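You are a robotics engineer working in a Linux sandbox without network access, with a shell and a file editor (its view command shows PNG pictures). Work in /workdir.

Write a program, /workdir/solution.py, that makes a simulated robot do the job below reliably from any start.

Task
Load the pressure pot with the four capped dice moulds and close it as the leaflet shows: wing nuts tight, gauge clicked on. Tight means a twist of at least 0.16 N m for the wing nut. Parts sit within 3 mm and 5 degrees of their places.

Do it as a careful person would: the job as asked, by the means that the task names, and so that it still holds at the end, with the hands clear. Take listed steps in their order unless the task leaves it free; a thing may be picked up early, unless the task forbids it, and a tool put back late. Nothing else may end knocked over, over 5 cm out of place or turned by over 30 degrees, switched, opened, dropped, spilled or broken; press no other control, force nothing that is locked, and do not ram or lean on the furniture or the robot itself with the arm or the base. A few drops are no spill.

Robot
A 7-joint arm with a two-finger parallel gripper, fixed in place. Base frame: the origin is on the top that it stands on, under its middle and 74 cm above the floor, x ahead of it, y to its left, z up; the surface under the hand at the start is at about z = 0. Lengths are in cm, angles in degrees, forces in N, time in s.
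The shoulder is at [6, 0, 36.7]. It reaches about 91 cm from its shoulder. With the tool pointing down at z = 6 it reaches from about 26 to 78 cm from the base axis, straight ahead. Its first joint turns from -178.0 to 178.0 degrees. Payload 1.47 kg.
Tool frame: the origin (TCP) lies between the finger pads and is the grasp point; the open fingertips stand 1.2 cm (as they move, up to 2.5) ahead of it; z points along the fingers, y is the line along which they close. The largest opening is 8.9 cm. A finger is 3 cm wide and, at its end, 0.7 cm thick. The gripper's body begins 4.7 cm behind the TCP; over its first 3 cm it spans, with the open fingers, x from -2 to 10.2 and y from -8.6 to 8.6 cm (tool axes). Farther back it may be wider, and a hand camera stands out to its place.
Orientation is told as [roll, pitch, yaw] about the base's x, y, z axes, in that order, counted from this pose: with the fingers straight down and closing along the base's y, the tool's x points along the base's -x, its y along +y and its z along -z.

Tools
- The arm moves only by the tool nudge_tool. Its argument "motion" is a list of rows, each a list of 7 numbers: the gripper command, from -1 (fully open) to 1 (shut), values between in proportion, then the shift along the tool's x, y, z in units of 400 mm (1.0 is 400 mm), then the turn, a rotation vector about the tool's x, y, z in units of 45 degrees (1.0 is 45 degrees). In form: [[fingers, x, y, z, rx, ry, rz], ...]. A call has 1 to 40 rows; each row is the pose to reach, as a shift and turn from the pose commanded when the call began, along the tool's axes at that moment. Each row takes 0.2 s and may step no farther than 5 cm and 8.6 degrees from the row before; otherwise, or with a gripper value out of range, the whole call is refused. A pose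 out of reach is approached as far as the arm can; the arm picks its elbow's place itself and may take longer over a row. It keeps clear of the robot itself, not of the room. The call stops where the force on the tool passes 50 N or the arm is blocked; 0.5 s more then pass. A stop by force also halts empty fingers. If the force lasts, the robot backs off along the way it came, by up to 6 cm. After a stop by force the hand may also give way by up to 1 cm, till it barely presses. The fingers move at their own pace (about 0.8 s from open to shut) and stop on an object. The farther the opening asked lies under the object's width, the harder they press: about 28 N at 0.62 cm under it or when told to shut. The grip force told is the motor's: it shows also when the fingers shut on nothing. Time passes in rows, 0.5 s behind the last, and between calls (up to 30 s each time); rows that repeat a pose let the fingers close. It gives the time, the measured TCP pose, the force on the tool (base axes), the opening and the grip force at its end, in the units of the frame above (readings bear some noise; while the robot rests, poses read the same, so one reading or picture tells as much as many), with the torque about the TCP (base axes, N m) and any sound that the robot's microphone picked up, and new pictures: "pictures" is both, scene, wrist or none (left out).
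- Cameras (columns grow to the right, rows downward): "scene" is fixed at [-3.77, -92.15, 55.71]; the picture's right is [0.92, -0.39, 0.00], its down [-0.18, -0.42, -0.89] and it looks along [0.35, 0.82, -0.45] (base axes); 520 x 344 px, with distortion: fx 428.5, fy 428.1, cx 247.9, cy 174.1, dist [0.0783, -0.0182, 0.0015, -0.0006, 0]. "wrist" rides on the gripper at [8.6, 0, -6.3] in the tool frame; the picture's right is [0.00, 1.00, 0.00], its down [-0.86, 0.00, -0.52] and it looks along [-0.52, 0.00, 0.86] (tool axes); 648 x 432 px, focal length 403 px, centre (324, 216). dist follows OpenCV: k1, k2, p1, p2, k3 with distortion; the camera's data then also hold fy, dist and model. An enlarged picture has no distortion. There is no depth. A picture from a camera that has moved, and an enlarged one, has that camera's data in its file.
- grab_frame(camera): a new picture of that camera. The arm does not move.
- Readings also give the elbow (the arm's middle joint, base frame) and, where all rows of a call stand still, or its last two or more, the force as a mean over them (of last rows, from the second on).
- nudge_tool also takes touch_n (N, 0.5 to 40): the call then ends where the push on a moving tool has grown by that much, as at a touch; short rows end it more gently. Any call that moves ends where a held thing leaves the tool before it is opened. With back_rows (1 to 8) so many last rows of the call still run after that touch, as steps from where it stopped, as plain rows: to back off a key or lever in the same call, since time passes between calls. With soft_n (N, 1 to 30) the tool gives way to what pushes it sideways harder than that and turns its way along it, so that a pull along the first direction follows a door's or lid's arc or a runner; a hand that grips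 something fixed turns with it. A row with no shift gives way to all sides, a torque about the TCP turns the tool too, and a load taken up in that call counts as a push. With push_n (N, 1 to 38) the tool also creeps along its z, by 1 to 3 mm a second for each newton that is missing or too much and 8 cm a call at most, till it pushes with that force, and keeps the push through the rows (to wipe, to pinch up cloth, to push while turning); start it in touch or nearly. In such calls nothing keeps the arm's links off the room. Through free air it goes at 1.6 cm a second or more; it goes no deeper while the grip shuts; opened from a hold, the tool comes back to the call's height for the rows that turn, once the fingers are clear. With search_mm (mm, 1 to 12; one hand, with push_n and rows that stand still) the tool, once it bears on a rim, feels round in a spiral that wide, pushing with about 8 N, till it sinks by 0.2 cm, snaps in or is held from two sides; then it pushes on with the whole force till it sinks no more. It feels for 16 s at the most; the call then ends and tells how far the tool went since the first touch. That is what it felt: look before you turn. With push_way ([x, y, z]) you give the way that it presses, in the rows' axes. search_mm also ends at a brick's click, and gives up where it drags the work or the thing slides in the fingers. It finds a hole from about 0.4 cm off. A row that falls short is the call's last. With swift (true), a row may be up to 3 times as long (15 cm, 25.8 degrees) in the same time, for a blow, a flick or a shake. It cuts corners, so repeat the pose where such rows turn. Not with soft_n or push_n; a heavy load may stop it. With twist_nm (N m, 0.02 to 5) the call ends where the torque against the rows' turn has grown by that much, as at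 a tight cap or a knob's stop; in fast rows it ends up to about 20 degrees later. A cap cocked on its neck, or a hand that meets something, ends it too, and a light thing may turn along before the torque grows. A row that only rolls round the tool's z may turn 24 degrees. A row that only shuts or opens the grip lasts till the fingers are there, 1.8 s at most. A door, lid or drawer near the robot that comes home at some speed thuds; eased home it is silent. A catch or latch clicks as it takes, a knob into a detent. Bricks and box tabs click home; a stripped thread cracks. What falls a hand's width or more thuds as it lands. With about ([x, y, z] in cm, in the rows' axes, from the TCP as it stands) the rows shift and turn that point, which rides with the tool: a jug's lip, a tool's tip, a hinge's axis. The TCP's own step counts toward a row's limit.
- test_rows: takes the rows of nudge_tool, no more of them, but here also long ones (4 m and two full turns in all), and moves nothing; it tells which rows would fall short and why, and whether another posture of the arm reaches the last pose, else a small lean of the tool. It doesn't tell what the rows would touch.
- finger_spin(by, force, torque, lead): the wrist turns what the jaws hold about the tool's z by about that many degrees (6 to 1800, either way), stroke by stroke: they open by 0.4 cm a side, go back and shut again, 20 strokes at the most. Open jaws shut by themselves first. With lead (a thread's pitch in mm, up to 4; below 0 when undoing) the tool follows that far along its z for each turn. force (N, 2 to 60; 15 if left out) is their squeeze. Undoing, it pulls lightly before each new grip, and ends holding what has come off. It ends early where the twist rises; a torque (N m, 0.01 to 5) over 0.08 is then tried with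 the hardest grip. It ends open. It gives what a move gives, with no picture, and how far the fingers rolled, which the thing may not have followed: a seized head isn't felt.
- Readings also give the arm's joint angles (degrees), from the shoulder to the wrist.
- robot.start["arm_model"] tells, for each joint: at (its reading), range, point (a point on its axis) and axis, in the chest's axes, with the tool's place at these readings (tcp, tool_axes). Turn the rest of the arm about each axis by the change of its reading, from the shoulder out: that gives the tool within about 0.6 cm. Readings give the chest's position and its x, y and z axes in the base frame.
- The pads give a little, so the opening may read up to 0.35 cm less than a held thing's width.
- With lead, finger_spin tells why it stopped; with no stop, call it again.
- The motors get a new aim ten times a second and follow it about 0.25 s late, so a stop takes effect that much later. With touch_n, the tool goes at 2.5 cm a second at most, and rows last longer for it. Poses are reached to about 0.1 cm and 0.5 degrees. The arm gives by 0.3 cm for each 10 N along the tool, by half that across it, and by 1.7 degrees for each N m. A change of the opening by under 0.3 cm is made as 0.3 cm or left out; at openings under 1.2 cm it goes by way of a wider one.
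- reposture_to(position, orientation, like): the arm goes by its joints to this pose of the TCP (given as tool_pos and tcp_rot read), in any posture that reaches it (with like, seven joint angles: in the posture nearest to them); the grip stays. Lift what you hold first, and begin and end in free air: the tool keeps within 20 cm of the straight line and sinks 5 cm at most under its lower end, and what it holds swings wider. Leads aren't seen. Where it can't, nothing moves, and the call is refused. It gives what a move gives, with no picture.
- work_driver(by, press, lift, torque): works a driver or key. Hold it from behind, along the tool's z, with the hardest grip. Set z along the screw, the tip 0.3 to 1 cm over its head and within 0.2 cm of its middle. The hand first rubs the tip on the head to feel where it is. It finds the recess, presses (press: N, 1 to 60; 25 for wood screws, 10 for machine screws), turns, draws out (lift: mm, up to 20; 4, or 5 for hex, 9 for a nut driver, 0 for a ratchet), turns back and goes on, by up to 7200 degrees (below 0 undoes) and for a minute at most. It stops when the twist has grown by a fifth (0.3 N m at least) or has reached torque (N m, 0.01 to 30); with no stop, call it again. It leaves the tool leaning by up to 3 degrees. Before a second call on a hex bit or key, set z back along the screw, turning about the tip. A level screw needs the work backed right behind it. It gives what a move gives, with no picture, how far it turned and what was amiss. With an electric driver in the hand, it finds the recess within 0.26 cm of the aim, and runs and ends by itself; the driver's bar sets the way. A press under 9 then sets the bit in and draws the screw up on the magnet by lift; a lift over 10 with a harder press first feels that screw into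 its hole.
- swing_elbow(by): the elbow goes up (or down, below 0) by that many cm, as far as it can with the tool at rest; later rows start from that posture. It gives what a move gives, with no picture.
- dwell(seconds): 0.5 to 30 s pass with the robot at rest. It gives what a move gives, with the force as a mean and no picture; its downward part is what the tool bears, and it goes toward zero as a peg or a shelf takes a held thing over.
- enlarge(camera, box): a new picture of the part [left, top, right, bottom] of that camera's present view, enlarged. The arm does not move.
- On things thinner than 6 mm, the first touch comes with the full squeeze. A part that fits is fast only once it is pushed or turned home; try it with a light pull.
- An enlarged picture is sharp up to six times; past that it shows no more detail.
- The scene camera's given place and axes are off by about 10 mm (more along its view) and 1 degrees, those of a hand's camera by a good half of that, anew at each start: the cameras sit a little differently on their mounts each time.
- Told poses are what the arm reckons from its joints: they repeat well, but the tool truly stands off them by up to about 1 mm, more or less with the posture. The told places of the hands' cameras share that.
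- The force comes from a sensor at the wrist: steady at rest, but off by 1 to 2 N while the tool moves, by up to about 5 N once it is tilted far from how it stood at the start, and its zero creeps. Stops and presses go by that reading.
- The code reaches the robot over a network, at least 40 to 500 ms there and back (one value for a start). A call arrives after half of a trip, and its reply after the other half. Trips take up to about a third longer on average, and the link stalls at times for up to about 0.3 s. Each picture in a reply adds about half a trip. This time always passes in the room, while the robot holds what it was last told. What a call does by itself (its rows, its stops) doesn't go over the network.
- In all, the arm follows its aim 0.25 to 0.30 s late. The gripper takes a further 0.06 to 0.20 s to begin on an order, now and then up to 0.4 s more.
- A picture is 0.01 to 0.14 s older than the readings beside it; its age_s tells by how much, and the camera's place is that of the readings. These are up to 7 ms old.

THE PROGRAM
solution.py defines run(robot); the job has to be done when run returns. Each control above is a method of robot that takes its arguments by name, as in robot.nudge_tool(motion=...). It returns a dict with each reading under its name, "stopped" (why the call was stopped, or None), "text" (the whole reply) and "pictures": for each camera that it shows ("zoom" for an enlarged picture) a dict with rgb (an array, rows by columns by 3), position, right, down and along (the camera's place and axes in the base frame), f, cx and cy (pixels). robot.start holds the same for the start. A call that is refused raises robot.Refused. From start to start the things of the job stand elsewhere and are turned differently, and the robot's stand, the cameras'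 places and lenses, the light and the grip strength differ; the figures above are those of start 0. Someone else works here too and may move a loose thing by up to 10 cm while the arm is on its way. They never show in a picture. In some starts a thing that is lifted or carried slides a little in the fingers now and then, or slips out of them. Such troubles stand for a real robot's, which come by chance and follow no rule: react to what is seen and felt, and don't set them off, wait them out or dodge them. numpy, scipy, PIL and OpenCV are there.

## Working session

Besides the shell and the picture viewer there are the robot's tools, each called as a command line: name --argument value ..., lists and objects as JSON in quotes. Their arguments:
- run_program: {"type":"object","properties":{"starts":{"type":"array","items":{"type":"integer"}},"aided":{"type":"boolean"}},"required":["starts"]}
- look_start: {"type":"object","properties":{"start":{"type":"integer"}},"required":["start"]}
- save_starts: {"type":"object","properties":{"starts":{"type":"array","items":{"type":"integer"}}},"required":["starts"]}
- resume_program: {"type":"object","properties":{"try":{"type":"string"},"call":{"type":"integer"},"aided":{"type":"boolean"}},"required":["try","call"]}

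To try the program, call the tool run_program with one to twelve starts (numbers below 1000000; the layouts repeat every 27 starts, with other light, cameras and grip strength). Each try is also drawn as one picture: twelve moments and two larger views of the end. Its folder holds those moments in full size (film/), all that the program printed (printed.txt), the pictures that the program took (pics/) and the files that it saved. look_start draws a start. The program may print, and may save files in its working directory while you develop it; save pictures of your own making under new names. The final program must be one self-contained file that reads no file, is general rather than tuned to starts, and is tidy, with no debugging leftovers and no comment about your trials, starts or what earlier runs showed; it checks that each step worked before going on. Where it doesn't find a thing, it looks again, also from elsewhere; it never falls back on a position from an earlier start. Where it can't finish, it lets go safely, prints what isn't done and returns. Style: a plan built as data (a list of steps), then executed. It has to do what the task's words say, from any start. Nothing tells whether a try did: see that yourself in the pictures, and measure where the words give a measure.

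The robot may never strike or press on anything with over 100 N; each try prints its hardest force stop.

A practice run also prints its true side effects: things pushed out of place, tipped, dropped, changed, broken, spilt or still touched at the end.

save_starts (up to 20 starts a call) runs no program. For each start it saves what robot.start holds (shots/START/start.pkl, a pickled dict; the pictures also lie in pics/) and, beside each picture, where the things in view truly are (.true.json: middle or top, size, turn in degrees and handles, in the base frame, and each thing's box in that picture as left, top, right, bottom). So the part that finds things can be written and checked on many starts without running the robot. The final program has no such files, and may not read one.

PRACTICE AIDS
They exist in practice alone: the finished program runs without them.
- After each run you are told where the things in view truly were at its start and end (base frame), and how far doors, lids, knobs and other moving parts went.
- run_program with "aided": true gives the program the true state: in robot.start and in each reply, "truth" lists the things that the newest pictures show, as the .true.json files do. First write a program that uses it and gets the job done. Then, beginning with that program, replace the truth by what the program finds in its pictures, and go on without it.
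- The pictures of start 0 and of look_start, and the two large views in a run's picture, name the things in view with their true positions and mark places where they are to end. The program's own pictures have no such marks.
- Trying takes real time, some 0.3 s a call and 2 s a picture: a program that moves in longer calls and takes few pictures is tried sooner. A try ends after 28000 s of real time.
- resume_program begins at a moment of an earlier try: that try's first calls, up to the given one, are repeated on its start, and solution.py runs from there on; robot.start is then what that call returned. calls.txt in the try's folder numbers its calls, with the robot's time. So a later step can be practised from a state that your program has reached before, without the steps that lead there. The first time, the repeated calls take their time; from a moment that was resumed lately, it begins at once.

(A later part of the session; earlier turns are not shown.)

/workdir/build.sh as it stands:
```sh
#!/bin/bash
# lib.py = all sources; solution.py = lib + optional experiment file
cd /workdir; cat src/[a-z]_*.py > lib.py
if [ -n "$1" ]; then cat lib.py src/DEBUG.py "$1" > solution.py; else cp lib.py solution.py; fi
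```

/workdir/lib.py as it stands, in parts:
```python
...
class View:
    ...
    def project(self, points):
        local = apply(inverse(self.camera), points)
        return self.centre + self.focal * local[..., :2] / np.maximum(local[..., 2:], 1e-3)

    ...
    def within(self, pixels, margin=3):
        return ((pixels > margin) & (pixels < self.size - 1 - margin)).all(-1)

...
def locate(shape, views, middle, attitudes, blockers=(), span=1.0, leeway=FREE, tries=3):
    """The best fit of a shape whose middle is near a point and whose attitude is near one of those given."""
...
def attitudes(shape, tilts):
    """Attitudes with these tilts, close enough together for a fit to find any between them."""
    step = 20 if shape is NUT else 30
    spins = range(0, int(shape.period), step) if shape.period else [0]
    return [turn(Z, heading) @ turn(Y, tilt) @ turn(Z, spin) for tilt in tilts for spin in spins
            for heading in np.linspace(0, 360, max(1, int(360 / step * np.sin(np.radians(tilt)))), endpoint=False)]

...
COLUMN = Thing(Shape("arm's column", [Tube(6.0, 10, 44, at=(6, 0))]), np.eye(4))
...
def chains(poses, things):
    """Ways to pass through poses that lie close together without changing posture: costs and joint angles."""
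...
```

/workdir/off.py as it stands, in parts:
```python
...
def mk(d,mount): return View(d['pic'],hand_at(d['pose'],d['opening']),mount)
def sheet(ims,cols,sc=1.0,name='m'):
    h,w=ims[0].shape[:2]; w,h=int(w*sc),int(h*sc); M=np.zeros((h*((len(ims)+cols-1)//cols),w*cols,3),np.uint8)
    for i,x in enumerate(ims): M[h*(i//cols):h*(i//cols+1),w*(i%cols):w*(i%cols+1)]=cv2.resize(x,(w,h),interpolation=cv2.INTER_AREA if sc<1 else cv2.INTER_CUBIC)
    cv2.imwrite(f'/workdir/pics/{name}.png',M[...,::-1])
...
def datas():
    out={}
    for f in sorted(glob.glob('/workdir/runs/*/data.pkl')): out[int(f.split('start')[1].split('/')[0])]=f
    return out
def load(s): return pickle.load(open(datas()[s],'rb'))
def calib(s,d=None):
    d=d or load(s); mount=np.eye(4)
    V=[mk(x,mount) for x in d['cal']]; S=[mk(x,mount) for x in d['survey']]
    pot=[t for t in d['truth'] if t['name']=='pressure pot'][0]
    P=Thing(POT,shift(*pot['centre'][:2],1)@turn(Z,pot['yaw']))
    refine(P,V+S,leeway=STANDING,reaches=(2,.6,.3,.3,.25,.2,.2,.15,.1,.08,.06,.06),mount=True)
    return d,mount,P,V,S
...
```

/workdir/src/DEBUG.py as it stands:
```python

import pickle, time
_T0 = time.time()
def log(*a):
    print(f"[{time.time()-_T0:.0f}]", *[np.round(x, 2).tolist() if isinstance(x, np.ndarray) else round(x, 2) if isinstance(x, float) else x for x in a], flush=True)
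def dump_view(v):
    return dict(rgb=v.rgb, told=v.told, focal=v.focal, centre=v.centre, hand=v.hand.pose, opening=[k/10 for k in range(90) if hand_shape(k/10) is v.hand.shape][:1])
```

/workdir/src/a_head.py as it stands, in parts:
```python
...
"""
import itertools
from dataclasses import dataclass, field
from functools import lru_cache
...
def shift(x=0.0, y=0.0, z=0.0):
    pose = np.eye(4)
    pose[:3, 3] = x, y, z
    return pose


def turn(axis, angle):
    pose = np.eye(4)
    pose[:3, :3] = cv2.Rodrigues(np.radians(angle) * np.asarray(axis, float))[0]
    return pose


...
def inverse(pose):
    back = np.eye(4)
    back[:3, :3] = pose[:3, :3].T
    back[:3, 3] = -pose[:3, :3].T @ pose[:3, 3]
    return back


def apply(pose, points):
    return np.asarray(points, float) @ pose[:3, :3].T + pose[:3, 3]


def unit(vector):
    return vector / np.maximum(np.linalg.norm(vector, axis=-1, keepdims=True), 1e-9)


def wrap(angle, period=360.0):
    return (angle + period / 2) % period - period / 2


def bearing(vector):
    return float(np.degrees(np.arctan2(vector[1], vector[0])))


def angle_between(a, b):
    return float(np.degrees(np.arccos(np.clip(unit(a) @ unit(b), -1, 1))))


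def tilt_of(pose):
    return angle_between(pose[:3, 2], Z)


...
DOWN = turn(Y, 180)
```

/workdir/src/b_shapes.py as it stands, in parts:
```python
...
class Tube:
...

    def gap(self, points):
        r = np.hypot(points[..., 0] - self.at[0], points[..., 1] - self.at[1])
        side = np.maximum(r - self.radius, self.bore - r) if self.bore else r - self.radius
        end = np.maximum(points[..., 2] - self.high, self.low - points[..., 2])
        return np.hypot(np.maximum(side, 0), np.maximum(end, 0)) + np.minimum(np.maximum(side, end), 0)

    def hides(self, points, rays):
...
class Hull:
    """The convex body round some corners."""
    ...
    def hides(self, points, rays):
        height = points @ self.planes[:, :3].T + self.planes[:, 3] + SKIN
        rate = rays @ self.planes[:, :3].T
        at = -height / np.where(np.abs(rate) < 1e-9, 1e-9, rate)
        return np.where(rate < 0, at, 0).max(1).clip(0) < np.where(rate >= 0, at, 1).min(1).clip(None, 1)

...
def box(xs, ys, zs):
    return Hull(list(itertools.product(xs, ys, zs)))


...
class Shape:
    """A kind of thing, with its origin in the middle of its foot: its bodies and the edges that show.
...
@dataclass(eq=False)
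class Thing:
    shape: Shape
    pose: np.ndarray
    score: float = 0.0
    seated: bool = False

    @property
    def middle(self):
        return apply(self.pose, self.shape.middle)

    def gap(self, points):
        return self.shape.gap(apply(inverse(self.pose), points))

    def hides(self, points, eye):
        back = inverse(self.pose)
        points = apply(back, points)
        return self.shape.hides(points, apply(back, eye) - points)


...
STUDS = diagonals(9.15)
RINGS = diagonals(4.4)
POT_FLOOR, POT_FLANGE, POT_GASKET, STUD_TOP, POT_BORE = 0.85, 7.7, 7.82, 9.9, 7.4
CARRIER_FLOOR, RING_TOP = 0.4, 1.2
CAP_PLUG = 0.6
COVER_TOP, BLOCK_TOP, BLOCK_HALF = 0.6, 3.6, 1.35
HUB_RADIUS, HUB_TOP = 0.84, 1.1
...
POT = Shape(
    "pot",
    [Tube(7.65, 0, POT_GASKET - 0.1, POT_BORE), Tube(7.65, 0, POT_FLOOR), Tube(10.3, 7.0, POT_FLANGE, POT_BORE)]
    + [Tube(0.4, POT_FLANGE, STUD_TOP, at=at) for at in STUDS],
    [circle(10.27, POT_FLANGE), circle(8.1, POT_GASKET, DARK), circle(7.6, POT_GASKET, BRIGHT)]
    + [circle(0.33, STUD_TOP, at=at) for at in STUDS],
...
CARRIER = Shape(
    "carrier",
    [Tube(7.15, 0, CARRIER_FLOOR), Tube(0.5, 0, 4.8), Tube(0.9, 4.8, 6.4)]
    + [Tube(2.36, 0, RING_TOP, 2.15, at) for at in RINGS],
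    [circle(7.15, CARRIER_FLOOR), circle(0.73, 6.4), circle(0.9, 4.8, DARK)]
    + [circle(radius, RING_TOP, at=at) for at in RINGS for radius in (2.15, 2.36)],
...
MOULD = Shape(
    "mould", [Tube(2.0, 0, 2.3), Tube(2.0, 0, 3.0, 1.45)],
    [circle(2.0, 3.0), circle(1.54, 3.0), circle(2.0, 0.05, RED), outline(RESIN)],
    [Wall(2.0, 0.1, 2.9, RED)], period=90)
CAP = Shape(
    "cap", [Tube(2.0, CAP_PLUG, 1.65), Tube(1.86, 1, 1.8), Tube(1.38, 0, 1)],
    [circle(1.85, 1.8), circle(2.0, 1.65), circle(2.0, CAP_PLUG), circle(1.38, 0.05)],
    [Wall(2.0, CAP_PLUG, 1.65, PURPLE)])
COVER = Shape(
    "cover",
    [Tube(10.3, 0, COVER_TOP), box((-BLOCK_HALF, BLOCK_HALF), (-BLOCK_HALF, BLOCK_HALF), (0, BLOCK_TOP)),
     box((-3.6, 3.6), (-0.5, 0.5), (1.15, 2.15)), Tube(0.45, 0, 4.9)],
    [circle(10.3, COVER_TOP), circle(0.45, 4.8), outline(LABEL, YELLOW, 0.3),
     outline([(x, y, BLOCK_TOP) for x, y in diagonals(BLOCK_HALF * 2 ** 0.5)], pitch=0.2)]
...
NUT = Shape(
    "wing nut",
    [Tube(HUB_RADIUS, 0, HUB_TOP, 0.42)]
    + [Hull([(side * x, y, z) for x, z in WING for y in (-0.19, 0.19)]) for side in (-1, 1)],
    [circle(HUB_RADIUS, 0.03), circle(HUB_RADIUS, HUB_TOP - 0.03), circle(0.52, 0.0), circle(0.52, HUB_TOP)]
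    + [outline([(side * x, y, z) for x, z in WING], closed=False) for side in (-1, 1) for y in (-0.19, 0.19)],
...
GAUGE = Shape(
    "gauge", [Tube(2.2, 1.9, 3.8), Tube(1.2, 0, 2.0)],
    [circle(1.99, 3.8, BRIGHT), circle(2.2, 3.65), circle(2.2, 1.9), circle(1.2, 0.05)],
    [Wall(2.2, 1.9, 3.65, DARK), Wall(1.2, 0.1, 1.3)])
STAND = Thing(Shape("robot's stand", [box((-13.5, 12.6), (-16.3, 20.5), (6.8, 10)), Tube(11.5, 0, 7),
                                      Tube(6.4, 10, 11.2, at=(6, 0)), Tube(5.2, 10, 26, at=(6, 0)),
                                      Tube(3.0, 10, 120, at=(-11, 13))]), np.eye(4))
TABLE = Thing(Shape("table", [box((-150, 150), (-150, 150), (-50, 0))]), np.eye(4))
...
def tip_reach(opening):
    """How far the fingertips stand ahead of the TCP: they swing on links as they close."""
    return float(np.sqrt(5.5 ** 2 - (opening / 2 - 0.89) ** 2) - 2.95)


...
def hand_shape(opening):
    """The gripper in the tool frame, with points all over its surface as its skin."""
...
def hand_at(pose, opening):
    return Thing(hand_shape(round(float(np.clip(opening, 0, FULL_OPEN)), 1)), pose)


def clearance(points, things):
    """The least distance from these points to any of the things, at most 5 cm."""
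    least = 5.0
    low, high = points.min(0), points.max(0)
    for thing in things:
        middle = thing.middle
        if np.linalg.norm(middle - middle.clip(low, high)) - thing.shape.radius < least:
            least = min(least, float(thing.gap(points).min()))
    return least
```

View /workdir/pics/m2.png

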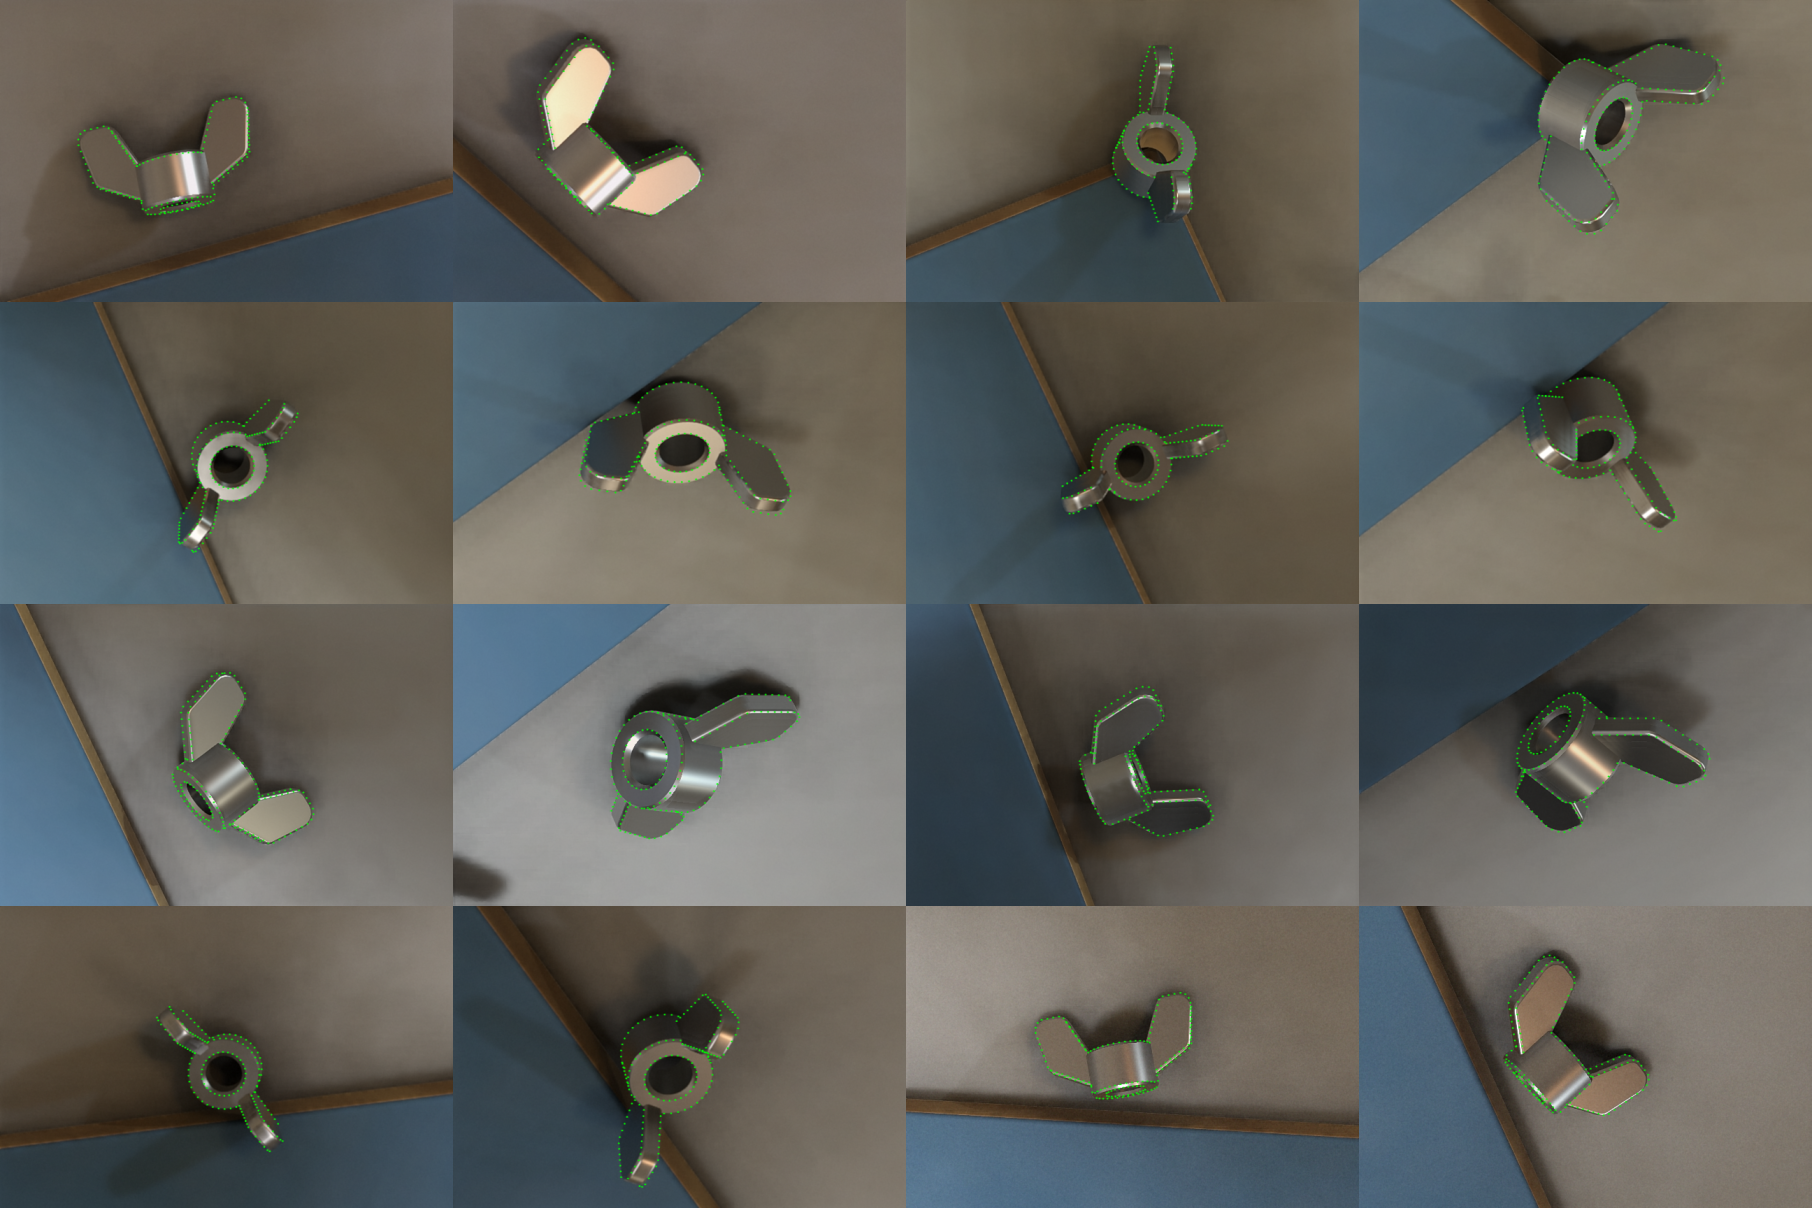

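```bash
cd /workdir && python3 - <<'E'
s=open('src/a_head.py').read()
s=s.replace("import itertools\n","import heapq\nimport itertools\n").replace("from dataclasses import dataclass, field","from dataclasses import dataclass, field, replace")
open('src/a_head.py','w').write(s)
s=open('src/b_shapes.py').read()
s=s.replace('''class Thing:
    shape: Shape
    pose: np.ndarray
    score: float = 0.0
    seated: bool = False
''','''class Thing:
    """A shape in a pose; the doubt is how much farther out its surface may truly be."""
    shape: Shape
    pose: np.ndarray
    doubt: float = 0.0
    score: float = 0.0
''')
s=s.replace('''    def gap(self, points):
        return self.shape.gap(apply(inverse(self.pose), points))
''','''    @property
    def skin(self):
        return apply(self.pose, self.shape.skin)

    def gap(self, points):
        return self.shape.gap(apply(inverse(self.pose), points)) - self.doubt
''')
a=s.index('def clearance(')
s=s[:a]+'''def gaps(points, things, slack=0.0, within=3.0):
    """The least distance from these points to each of the things that lie near them."""
    low, high = points.min(0), points.max(0)
    return np.array([within] + [(thing.gap(points) - slack).min() for thing in things
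                                if np.linalg.norm(thing.middle - thing.middle.clip(low, high)) < thing.shape.radius + within])


def clearance(points, things):
    return float(gaps(points, things).min())
'''
open('src/b_shapes.py','w').write(s)
E
cat > src/f_grasp.py <<'E'


# ---------------------------------------------------------------- choosing grasps

@dataclass(frozen=True)
class Grip:
    """A way to take a thing: across a width, on a band of its axis, from some of its sides."""
    width: float
    low: float
    high: float
    sides: tuple = tuple(range(0, 360, 15))


HUB = Grip(2 * HUB_RADIUS, 0.05, HUB_TOP - 0.05, (0, 180))
GRIPS = {
    CARRIER: [Grip(1.8, 4.85, 6.3)],
    MOULD: [Grip(4.0, 0.1, 2.95)],
    CAP: [Grip(4.0, CAP_PLUG, 1.65)],
    COVER: [Grip(2 * BLOCK_HALF, 0.8, BLOCK_TOP - 0.05, (0, 180))],
    NUT: [HUB, Grip(4.0, 1.3, 2.15, (90, 270))],
    GAUGE: [Grip(4.4, 1.95, 3.65)],
}
RELEASE = 0.9


@dataclass(eq=False)
class Hold:
    """The tool's pose on a thing that is turned so that the jaws close along its y axis."""
    grip: Grip
    pose: np.ndarray
    cost: float = 0.0


@dataclass(eq=False)
class Place:
    """A pose for a held thing, turned as in a Hold by its side (None if any side will do).

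    The hand comes down to it from the height of its rise, and must be able to turn it by its twist.
    """
    pose: np.ndarray
    rise: float
    side: float = None
    twist: float = 0.0
    cost: float = 0.0

    def suits(self, side, period):
        return self.side is None or abs(wrap(side - self.side, period)) < 8

    def poses(self, hold):
        """The tool's poses above the place, at it, and turned on by its twist."""
        turned = [self.pose @ turn(Z, -angle) @ hold.pose for angle in np.arange(0, self.twist + 1, 30)]
        return [shift(z=self.rise) @ turned[0], shift(z=self.rise / 2) @ turned[0], *turned]


@lru_cache
def holds(grip):
    """All the poses in which the pads cover enough of the grip's band; those that cover more cost less."""
    length, tip = grip.high - grip.low, tip_reach(grip.width)
    band = np.outer(np.linspace(grip.low, grip.high, 40), Z)
    heights = {*np.arange(grip.low + 0.05, grip.high, max(0.15, length / 14)).round(2)}
    found = []
    for lean in sorted({*range(-180, 180, 10), -15, -5, 5, 15}):
        spots = [(0, 0)] + [(0, 1.0), (-1.1, 0.2), (1.1, 0.2)] * (abs(lean) > 20)
        for height, (aside, depth) in itertools.product(sorted(heights)[::1 + (abs(lean) > 20)], spots):
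            pose = shift(z=height) @ turn(Y, lean) @ DOWN @ shift(aside, 0, depth - tip)
            x, _, z = apply(inverse(pose), band).T
            covered = length * np.mean((np.abs(x) < 1.4) & (z < tip) & (z > tip - 3.5))
            if covered > 0.55 and (z > tip - 3).all():
                cost = 2.5 * (1 / min(covered, 2) - 1 / min(length, 2)) + abs(wrap(lean, 180)) / 60 + 0.2 * abs(aside)
                found.append(Hold(grip, pose, cost))
    return found


def crowding(pose, opening, things):
    """A cost for the hand's nearness to things; endless if it would touch one."""
    shape = hand_at(pose, opening).shape
    near = gaps(apply(pose, shape.skin), things, 0.035 * (tip_reach(opening) - shape.skin[:, 2]))
    return np.inf if near.min() < 0.08 else float(np.maximum(0.2 / near - 0.25, 0).sum())


def reach_cost(poses, things):
    return max(chains(poses, things)[0].min(initial=np.inf) - 1.3, 0) / 2


def cheapest(options):
    """The choice of least total cost. Each gives its costs one by one, so that poor ones are dropped early."""
    heap = [(0.0, index, *option) for index, option in enumerate(options)]
    while heap:
        total, index, choice, costs = heapq.heappop(heap)
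        cost = next(costs, None)
        if cost is None:
            return choice
        if cost < np.inf:
            heapq.heappush(heap, (total + cost, index, choice, costs))
    return None


@dataclass(eq=False)
class Grasp:
    """A hold from a side of a thing, with the jaws' opening on the way in and the way back out."""
    hold: Hold
    side: float
    opening: float = 0.0
    way: np.ndarray = None

    def poses(self, thing):
        """The tool's poses above the thing and on it."""
        at = thing.pose @ turn(Z, self.side) @ self.hold.pose
        return [shift(*self.way) @ at, shift(*self.way / 2) @ at, at]


class GraspPlanner:
    """Weighs the ways to take one thing and to put it somewhere, among the others."""

    def __init__(self, thing, others, rise):
        self.thing, self.others, self.rise = thing, others, rise
        self.solid = others + [COLUMN]
        for name in ("_shut_cost", "_way_in", "_pick_reach", "_put_room", "_put_reach"):
            setattr(self, name, lru_cache(None)(getattr(self, name)))

    def _tool(self, hold, side):
        return self.thing.pose @ turn(Z, side) @ hold.pose

    def _shut_cost(self, hold, side):
        at = self._tool(hold, side)
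        return crowding(at, hold.grip.width, self.solid) + angle_between(-at[:3, 2], Z) / 90 + 2 * abs(at[2, 1])

    def _way_in(self, hold, side):
        at, options = self._tool(hold, side), []
        for way, spare in itertools.product((Z, unit(0.15 * Z - at[:3, 2])), (2.0, 0.9)):
            grasp = Grasp(hold, side, hold.grip.width + spare, way * self.rise)
            cost = max(crowding(pose, grasp.opening, self.solid + [self.thing]) for pose in grasp.poses(self.thing))
            if clearance(self.thing.skin + grasp.way, self.others) > 0.3:
                options.append((cost / 2, grasp))
            if cost < 0.1 + self._shut_cost(hold, side):
                break
        return min(options, key=lambda option: option[0], default=(np.inf, None))

    def _pick_reach(self, hold, side):
        return reach_cost(self._way_in(hold, side)[1].poses(self.thing)[::2], self.others)

    def _put_room(self, hold, place):
        poses = place.poses(hold)[2:]
        cost = max(crowding(pose, hold.grip.width + spare, self.solid)
                   for pose in poses for spare in (0, 3.4 if place.twist else RELEASE))
        eye = apply(shift(z=1.5) @ poses[0], (8.6, 0, -6.3))
        seat = apply(place.pose, self.thing.shape.skin * (1, 1, 0) + (0, 0, 1))
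        return cost + 2 * np.any([other.hides(seat, eye) for other in self.others if other.shape is POT], 0).mean()

    def _put_reach(self, hold, place):
        return reach_cost(place.poses(hold), self.others)

    def _costs(self, hold, side, place):
        yield hold.cost + place.cost
        yield self._shut_cost(hold, side)
        yield self._put_room(hold, place)
        yield self._way_in(hold, side)[0]
        yield self._put_reach(hold, place)
        yield self._pick_reach(hold, side)

    def grasp(self, places, grips, lean=180, shunned=()):
        """The best grasp from which the thing can go to one of the places, and that place; or None."""
        options = []
        for hold in (hold for grip in grips for hold in holds(grip) if angle_between(-hold.pose[:3, 2], Z) < lean):
            reachable = [place for place in places if (place.pose @ hold.pose)[2, 2] < -0.3]
            for side in hold.grip.sides:
                at = self._tool(hold, side)
                if at[2, 2] < -0.3 and all(np.abs(at - pose)[:3, :3].max() > 0.25 for pose in shunned):
                    options += [((hold, side, place), self._costs(hold, side, place))
                                for place in reachable if place.suits(side, self.thing.shape.period or 15)]
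        choice = cheapest(options)
        return choice and (self._way_in(*choice[:2])[1], choice[2])

    def place(self, hold, places):
        """The best of the places for a thing that is already held, or None."""
        def costs(place):
            yield place.cost + self._put_room(hold, place)
            yield self._put_reach(hold, place)
        return cheapest([(place, costs(place)) for place in places])
E
./build.sh; cat >> off.py <<'E'
SH={'mould carrier':CARRIER,'dice mould':MOULD,'mould cap':CAP,'pot cover':COVER,'wing nut':NUT,'pressure gauge':GAUGE,'pressure pot':POT}
def tpose(t,tilt=False):
    sh=SH[t['name']]; return Thing(sh,shift(*(np.array(t['centre'])-sh.middle))@turn(Z,t['yaw']))
E
cat > t8.py <<'E'
from off import *
print({k.name:[len(holds(g)) for g in v] for k,v in GRIPS.items()},len(hand_shape(4.0).skin))
for s in map(int,sys.argv[1:]):
    d,mount,P,V,S=calib(s); P.pose[2,3]=1
    F=P.pose@turn(Z,90); F[2,3]=0
    room=[TABLE,STAND,Thing(Shape('board',[box((-13.5,20.5),(-45,45),(0,1))]),F),Thing(Shape('back',[Hull([(x,y,z) for y in (-27,27) for x,z in ((22,0),(34,28),(60,28),(60,0))]),box((42,60),(-90,90),(0,120))]),F)]
    T=[]
    for t in d['truth']:
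        if t['name'] in SH and t['name']!='pressure pot':
            th=tpose(t)
            if t['tilt']>5:
                g=[g for u,g in d['nuts']+d['round'] if u is t][0]
                th=locate(th.shape,[mk(x,mount) for x in g],np.array(t['centre']),attitudes(th.shape,(0,25,50,90,120)),span=1,tries=10); th.pose[2,3]-=.1
            T.append(th)
    steps=[(CARRIER,P.pose@shift(z=POT_FLOOR),11)]+[(MOULD,P.pose@shift(*at,POT_FLOOR+CARRIER_FLOOR),10) for at in RINGS]+[(CAP,P.pose@shift(*at,POT_FLOOR+CARRIER_FLOOR+2.4),8) for at in RINGS]+[(COVER,P.pose@shift(z=POT_GASKET),4)]+[(NUT,P.pose@shift(*at,POT_GASKET+COVER_TOP),4) for at in STUDS]+[(GAUGE,P.pose@shift(z=POT_GASKET+3.6),4)]
    done=[P]
    for sh,seat,rise in steps:
        c=[t for t in T if t.shape is sh]
        if not c: continue
        th=c[0]; T.remove(th); t0=time.time()
        pl=GraspPlanner(th,room+T+done,5)
        sides=GRIPS[sh][0].sides if sh is COVER else range(0,360,15)
        places=[Place(seat@turn(Z,a),rise,None if sh is NUT else a,180*(sh is NUT)) for a in sides]
        r=pl.grasp(places,GRIPS[sh][:1],1 if sh in(NUT,COVER,GAUGE) else 21); how='seat'
        if not r:
            spot=F@shift(12,-18,1); how='spot'
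            places=[Place(spot@shift(z=0.84*np.sin(np.radians(abs(k))))@turn(Z,a)@turn(Y,k),5,cost=abs(k)/12) for a in range(0,360,45) for k in (0,-15,15,-30,30)]
            r=pl.grasp(places,GRIPS[sh])
        if r:
            g,p=r; h=g.hold
            print(s,sh.name,th.middle.round(0),round(tilt_of(th.pose)),how,'w',h.grip.width,'lean',round(90-bearing(-h.pose[[0,2],2])),'tip',apply(h.pose,(0,0,tip_reach(h.grip.width))),'side',g.side,'open',g.opening,'way',g.way.round(1),'cam@put',round(bearing((p.pose@h.pose)[:3,0])),'res',round(tilt_of(p.pose)),np.array(list(pl._costs(h,g.side,p))).round(1),round(time.time()-t0,1))
        else: print(s,sh.name,th.middle,round(tilt_of(th.pose)),'NONE',round(time.time()-t0,1))
        done.append(Thing(sh,seat))
E
python3 t8.py 0
```

```text
{'carrier': [532], 'mould': [862], 'cap': [394], 'cover': [852], 'wing nut': [373, 262], 'gauge': [678]} 2522
0 carrier [22. 21.  4.] 0 seat w 1.8 lean 0 tip [0.  0.  4.9] side 75 open 3.8 way [0. 0. 5.] cam@put -105 res 0 [0.1 0.  0.1 0.  0.  0. ] 2.9
0 mould [18. 40.  2.] 0 seat w 4.0 lean -10 tip [0.   0.   1.78] side 45 open 6.0 way [0. 0. 5.] cam@put 135 res 0 [1.  0.1 0.5 0.  0.  0. ] 22.0
0 mould [18. 32.  2.] 0 seat w 4.0 lean -10 tip [0.   0.   1.78] side 45 open 6.0 way [0. 0. 5.] cam@put -135 res 0 [1.  0.1 0.5 0.  0.  0. ] 22.0
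0 mould [26. 40.  2.] 0 seat w 4.0 lean -10 tip [0.   0.   1.78] side 45 open 6.0 way [0. 0. 5.] cam@put -45 res 0 [1.  0.1 0.5 0.  0.  0. ] 24.3
0 mould [28. 33.  2.] 0 seat w 4.0 lean -10 tip [0.   0.   1.78] side 45 open 6.0 way [0. 0. 5.] cam@put 45 res 0 [1.  0.1 0.5 0.  0.  0. ] 23.3
0 cap [38. 40.  2.] 0 seat w 4.0 lean 0 tip [0.  0.  0.8] side 0 open 6.0 way [0. 0. 5.] cam@put 135 res 0 [0.6 0.  0.8 0.  0.  0. ] 5.8
0 cap [34. 47.  1.] 0 seat w 4.0 lean -10 tip [0.   0.   0.95] side 195 open 6.0 way [0. 0. 5.] cam@put -135 res 0 [1.4 0.8 0.5 0.1 0.  0. ] 8.4
0 cap [45. 34.  2.] 0 seat w 4.0 lean 0 tip [0.  0.  0.8] side 0 open 6.0 way [0. 0. 5.] cam@put -45 res 0 [0.6 0.  0.8 0.  0.  0. ] 6.4
0 cap [41.  3.  2.] 0 seat w 4.0 lean 0 tip [0.  0.  0.8] side 135 open 6.0 way [0. 0. 5.] cam@put 45 res 0 [0.6 0.  0.8 0.  0.1 0. ] 7.8
0 cover [ 43. -38.   3.] 0 seat w 2.7 lean 0 tip [0.   0.   1.24] side 0 open 4.7 way [0. 0. 5.] cam@put 90 res 0 [0.  0.  0.1 0.  0.  0. ] 0.3
0 wing nut [  9.1 -14.2   1.1] 0 NONE 2.5
0 wing nut [ 25. -35.   2.] 0 seat w 1.68 lean 0 tip [0.   0.   0.25] side 0 open 3.6799999999999997 way [0. 0. 5.] cam@put 90 res 0 [0.6 0.6 0.8 0.2 0.  0. ] 6.2
0 wing nut [  8. -26.   1.] 0 seat w 1.68 lean 0 tip [0.   0.   0.25] side 0 open 3.6799999999999997 way [0. 0. 5.] cam@put 165 res 0 [0.6 0.6 0.8 0.2 0.2 0. ] 6.7
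0 wing nut [ 20. -43.   2.] 0 seat w 1.68 lean 0 tip [0.   0.   0.25] side 0 open 3.6799999999999997 way [0. 0. 5.] cam@put 120 res 0 [0.6 0.6 0.8 0.2 0.2 0. ] 6.9
0 gauge [ 34. -17.   3.] 0 seat w 4.4 lean 0 tip [0. 0. 2.] side 0 open 6.4 way [0. 0. 5.] cam@put 90 res 0 [0.1 0.  0.  0.  0.  0. ] 0.1
```

```bash
cd /workdir && python3 - <<'E'
s=open('src/b_shapes.py').read()
a=s.index('def gaps(')
s=s[:a]+'''def gaps(points, things, slack=0.0, within=3.0):
    """For each of the things that lie near these points, their least distance less their slack."""
    low, high, found = points.min(0), points.max(0), [within]
    for thing in things:
        if np.linalg.norm(thing.middle - thing.middle.clip(low, high)) < thing.shape.radius + within:
            local = apply(inverse(thing.pose), points)
            near = np.flatnonzero(local[:, 2] < thing.shape.height + within)
            if len(near):
                found.append((thing.shape.gap(local[near]) - thing.doubt - (slack if np.isscalar(slack) else slack[near])).min())
    return np.array(found)


def clearance(points, things):
    return float(gaps(points, things).min())
'''
open('src/b_shapes.py','w').write(s)
s=open('src/f_grasp.py').read()
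s=s.replace("shape.skin[:, 2]))\n","shape.skin[:, 2]), 1.3)\n")
s=s.replace("heights = {*np.arange(grip.low + 0.05, grip.high, max(0.15, length / 14)).round(2)}","heights = np.arange(max(grip.low + 0.05, grip.high - 2.1), grip.high, max(0.15, length / 12))")
s=s.replace("sorted(heights)[::1 + (abs(lean) > 20)]","heights[::1 + (abs(lean) > 20 and length > 1)]")
s=s.replace('''        yield self._shut_cost(hold, side)
        yield self._put_room(hold, place)
''','''        yield self._put_room(hold, place)
        yield self._shut_cost(hold, side)
''')
open('src/f_grasp.py','w').write(s)
E
./build.sh; cat > t9.py <<'E'
from off import *
F=shift(26.5,0,0)
room=[TABLE,STAND,Thing(Shape('board',[box((-13.5,20.5),(-45,45),(0,1))]),F)]
th=Thing(NUT,shift(9.1,-14.2,0)@turn(Z,66))
pl=GraspPlanner(th,room,5)
for h in holds(HUB):
  for side in (0,180):
    at=pl._tool(h,side)
    if at[2,2]<-.3 and at[1,2]>0.4:
        sh=hand_shape(1.7); p=apply(at,sh.skin); sl=0.035*(2.55-sh.skin[:,2])
        g=[(t.gap(p)-sl) for t in room+[COLUMN]]
        if g[0].min()>.08 and np.abs(apply(inverse(h.pose),(0,0,.5))[0])>.5: print(round(90-bearing(-h.pose[[0,2],2])),side,np.array([x.min() for x in g]),sh.skin[g[1].argmin()],pl._way_in(h,side)[0])
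E
python3 t9.py
```

```text
-40 0 [ 0.14 -1.83  1.4   7.93] [-1.89  4.9  -5.45] inf
-40 0 [ 0.29 -1.68  1.51  7.89] [-1.89  4.9  -5.45] inf
-30 0 [ 0.18 -1.87  1.26  6.64] [-0.65  5.5  -5.72] inf
-30 0 [ 0.33 -1.88  1.32  6.61] [-0.65  4.5  -5.54] inf
30 180 [ 0.18 -1.87  1.26  3.44] [ 0.65 -5.5  -5.72] inf
30 180 [ 0.33 -1.88  1.32  3.44] [ 0.65 -4.5  -5.54] inf
40 180 [ 0.14 -1.83  1.4   5.2 ] [ 1.89 -4.9  -5.45] inf
40 180 [ 0.29 -1.68  1.51  5.2 ] [ 1.89 -4.9  -5.45] inf
50 180 [ 0.11 -1.08  1.58  7.1 ] [ 2.4 -4.9 -4.5] inf
50 180 [ 0.26 -1.23  1.63  7.1 ] [ 2.4 -4.9 -4.5] inf
60 180 [ 0.1  -0.45  1.69  9.13] [ 2.4 -4.9 -4.5] inf
60 180 [ 0.25 -0.52  1.76  9.13] [ 2.4 -4.9 -4.5] inf
```

```bash
cd /workdir && cat > t10.py <<'E'
from off import *
ims=[]
for s in sorted(datas()):
    d=load(s); ims+= [d['survey'][k]['pic']['rgb'] for k in (1,4)]
sheet(ims,6,.5)
E
python3 t10.py; cat > t11.py <<'E'
from off import *
for s in sorted(datas()):
    d,mount,P,V,S=calib(s); out={}
    F=P.pose@turn(Z,90); F[2,3]=1
    pts={'board':[apply(F,(x,y,0)) for x in (14,18) for y in (-15,-10,10,15)],'table':[apply(F,(-22,y,-1)) for y in (-55,-50,-45,45,50,55)]}
    for t in d['truth']:
        c=np.array(t['centre'])
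        if t['name']=='dice mould' and not t['tilt']: pts.setdefault('mould',[]).extend(c+(1.1*np.cos(a),1.1*np.sin(a),.8) for a in (0,2,4))
        if t['name']=='mould cap' and not t['tilt']: pts.setdefault('cap',[]).append(c+(0,0,.9))
    line=f'{s:2d} f{S[0].focal:.0f}'
    for k,p in pts.items():
        vals=[]
        for v in S:
            p=np.array(p); px=v.project(p); ok=v.within(px,5)&~v.hand.hides(p,v.eye)&~P.hides(p,v.eye)
            L=np.log(cv2.GaussianBlur(v.rgb,(0,0),1.2).astype(float)+8)
            vals+=[L[int(y),int(x)] for x,y in px[ok]]
        vals=np.array(vals); ch=np.c_[vals[:,0]-vals[:,1],vals[:,2]-vals[:,1]]
        line+=f' | {k} {np.percentile(ch,15,axis=0)} {np.percentile(ch,85,axis=0)}'
    print(line)
E
python3 t11.py
```

```text
 0 f403 | board [-0.36  0.23] [-0.32  0.26] | table [-0.03 -0.02] [0.01 0.01] | mould [0.26 0.13] [0.36 0.17] | cap [0.19 0.49] [0.23 0.55]
 2 f403 | board [-0.3   0.22] [-0.24  0.25] | table [ 0.03 -0.05] [ 0.08 -0.01] | mould [0.31 0.13] [0.43 0.17] | cap [0.23 0.44] [0.29 0.54]
 4 f403 | board [-0.33  0.18] [-0.28  0.2 ] | table [ 0.01 -0.08] [ 0.03 -0.04] | mould [0.27 0.08] [0.4  0.12] | cap [0.19 0.41] [0.27 0.52]
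 5 f403 | board [-0.31  0.12] [-0.28  0.14] | table [ 0.01 -0.13] [ 0.04 -0.08] | mould [0.29 0.03] [0.37 0.08] | cap [0.2  0.35] [0.24 0.43]
 8 f403 | board [-0.24  0.13] [-0.21  0.14] | table [ 0.08 -0.14] [ 0.11 -0.1 ] | mould [0.39 0.03] [0.46 0.07] | cap [0.29 0.37] [0.35 0.46]
10 f403 | board [-0.32  0.19] [-0.3  0.2] | table [-0.02 -0.06] [ 0.03 -0.01] | mould [0.3  0.09] [0.34 0.12] | cap [0.2  0.41] [0.23 0.49]
11 f403 | board [-0.34  0.19] [-0.28  0.22] | table [-0.   -0.09] [ 0.05 -0.05] | cap [0.18 0.42] [0.27 0.54] | mould [0.27 0.09] [0.39 0.13]
14 f403 | board [-0.28  0.12] [-0.25  0.14] | table [ 0.04 -0.13] [ 0.07 -0.09] | cap [0.2 0.3] [0.28 0.43] | mould [0.31 0.03] [0.42 0.06]
15 f403 | board [-0.34  0.2 ] [-0.29  0.23] | table [ 0.   -0.05] [ 0.03 -0.02] | cap [0.19 0.43] [0.25 0.5 ] | mould [0.27 0.1 ] [0.38 0.14]
23 f403 | board [-0.3   0.17] [-0.26  0.18] | table [ 0.03 -0.09] [ 0.06 -0.06] | mould [0.33 0.07] [0.37 0.09] | cap [0.25 0.44] [0.27 0.47]
26 f403 | board [-0.29  0.17] [-0.26  0.2 ] | table [ 0.04 -0.07] [ 0.05 -0.05] | cap [0.24 0.46] [0.26 0.48] | mould [0.33 0.09] [0.38 0.12]
```

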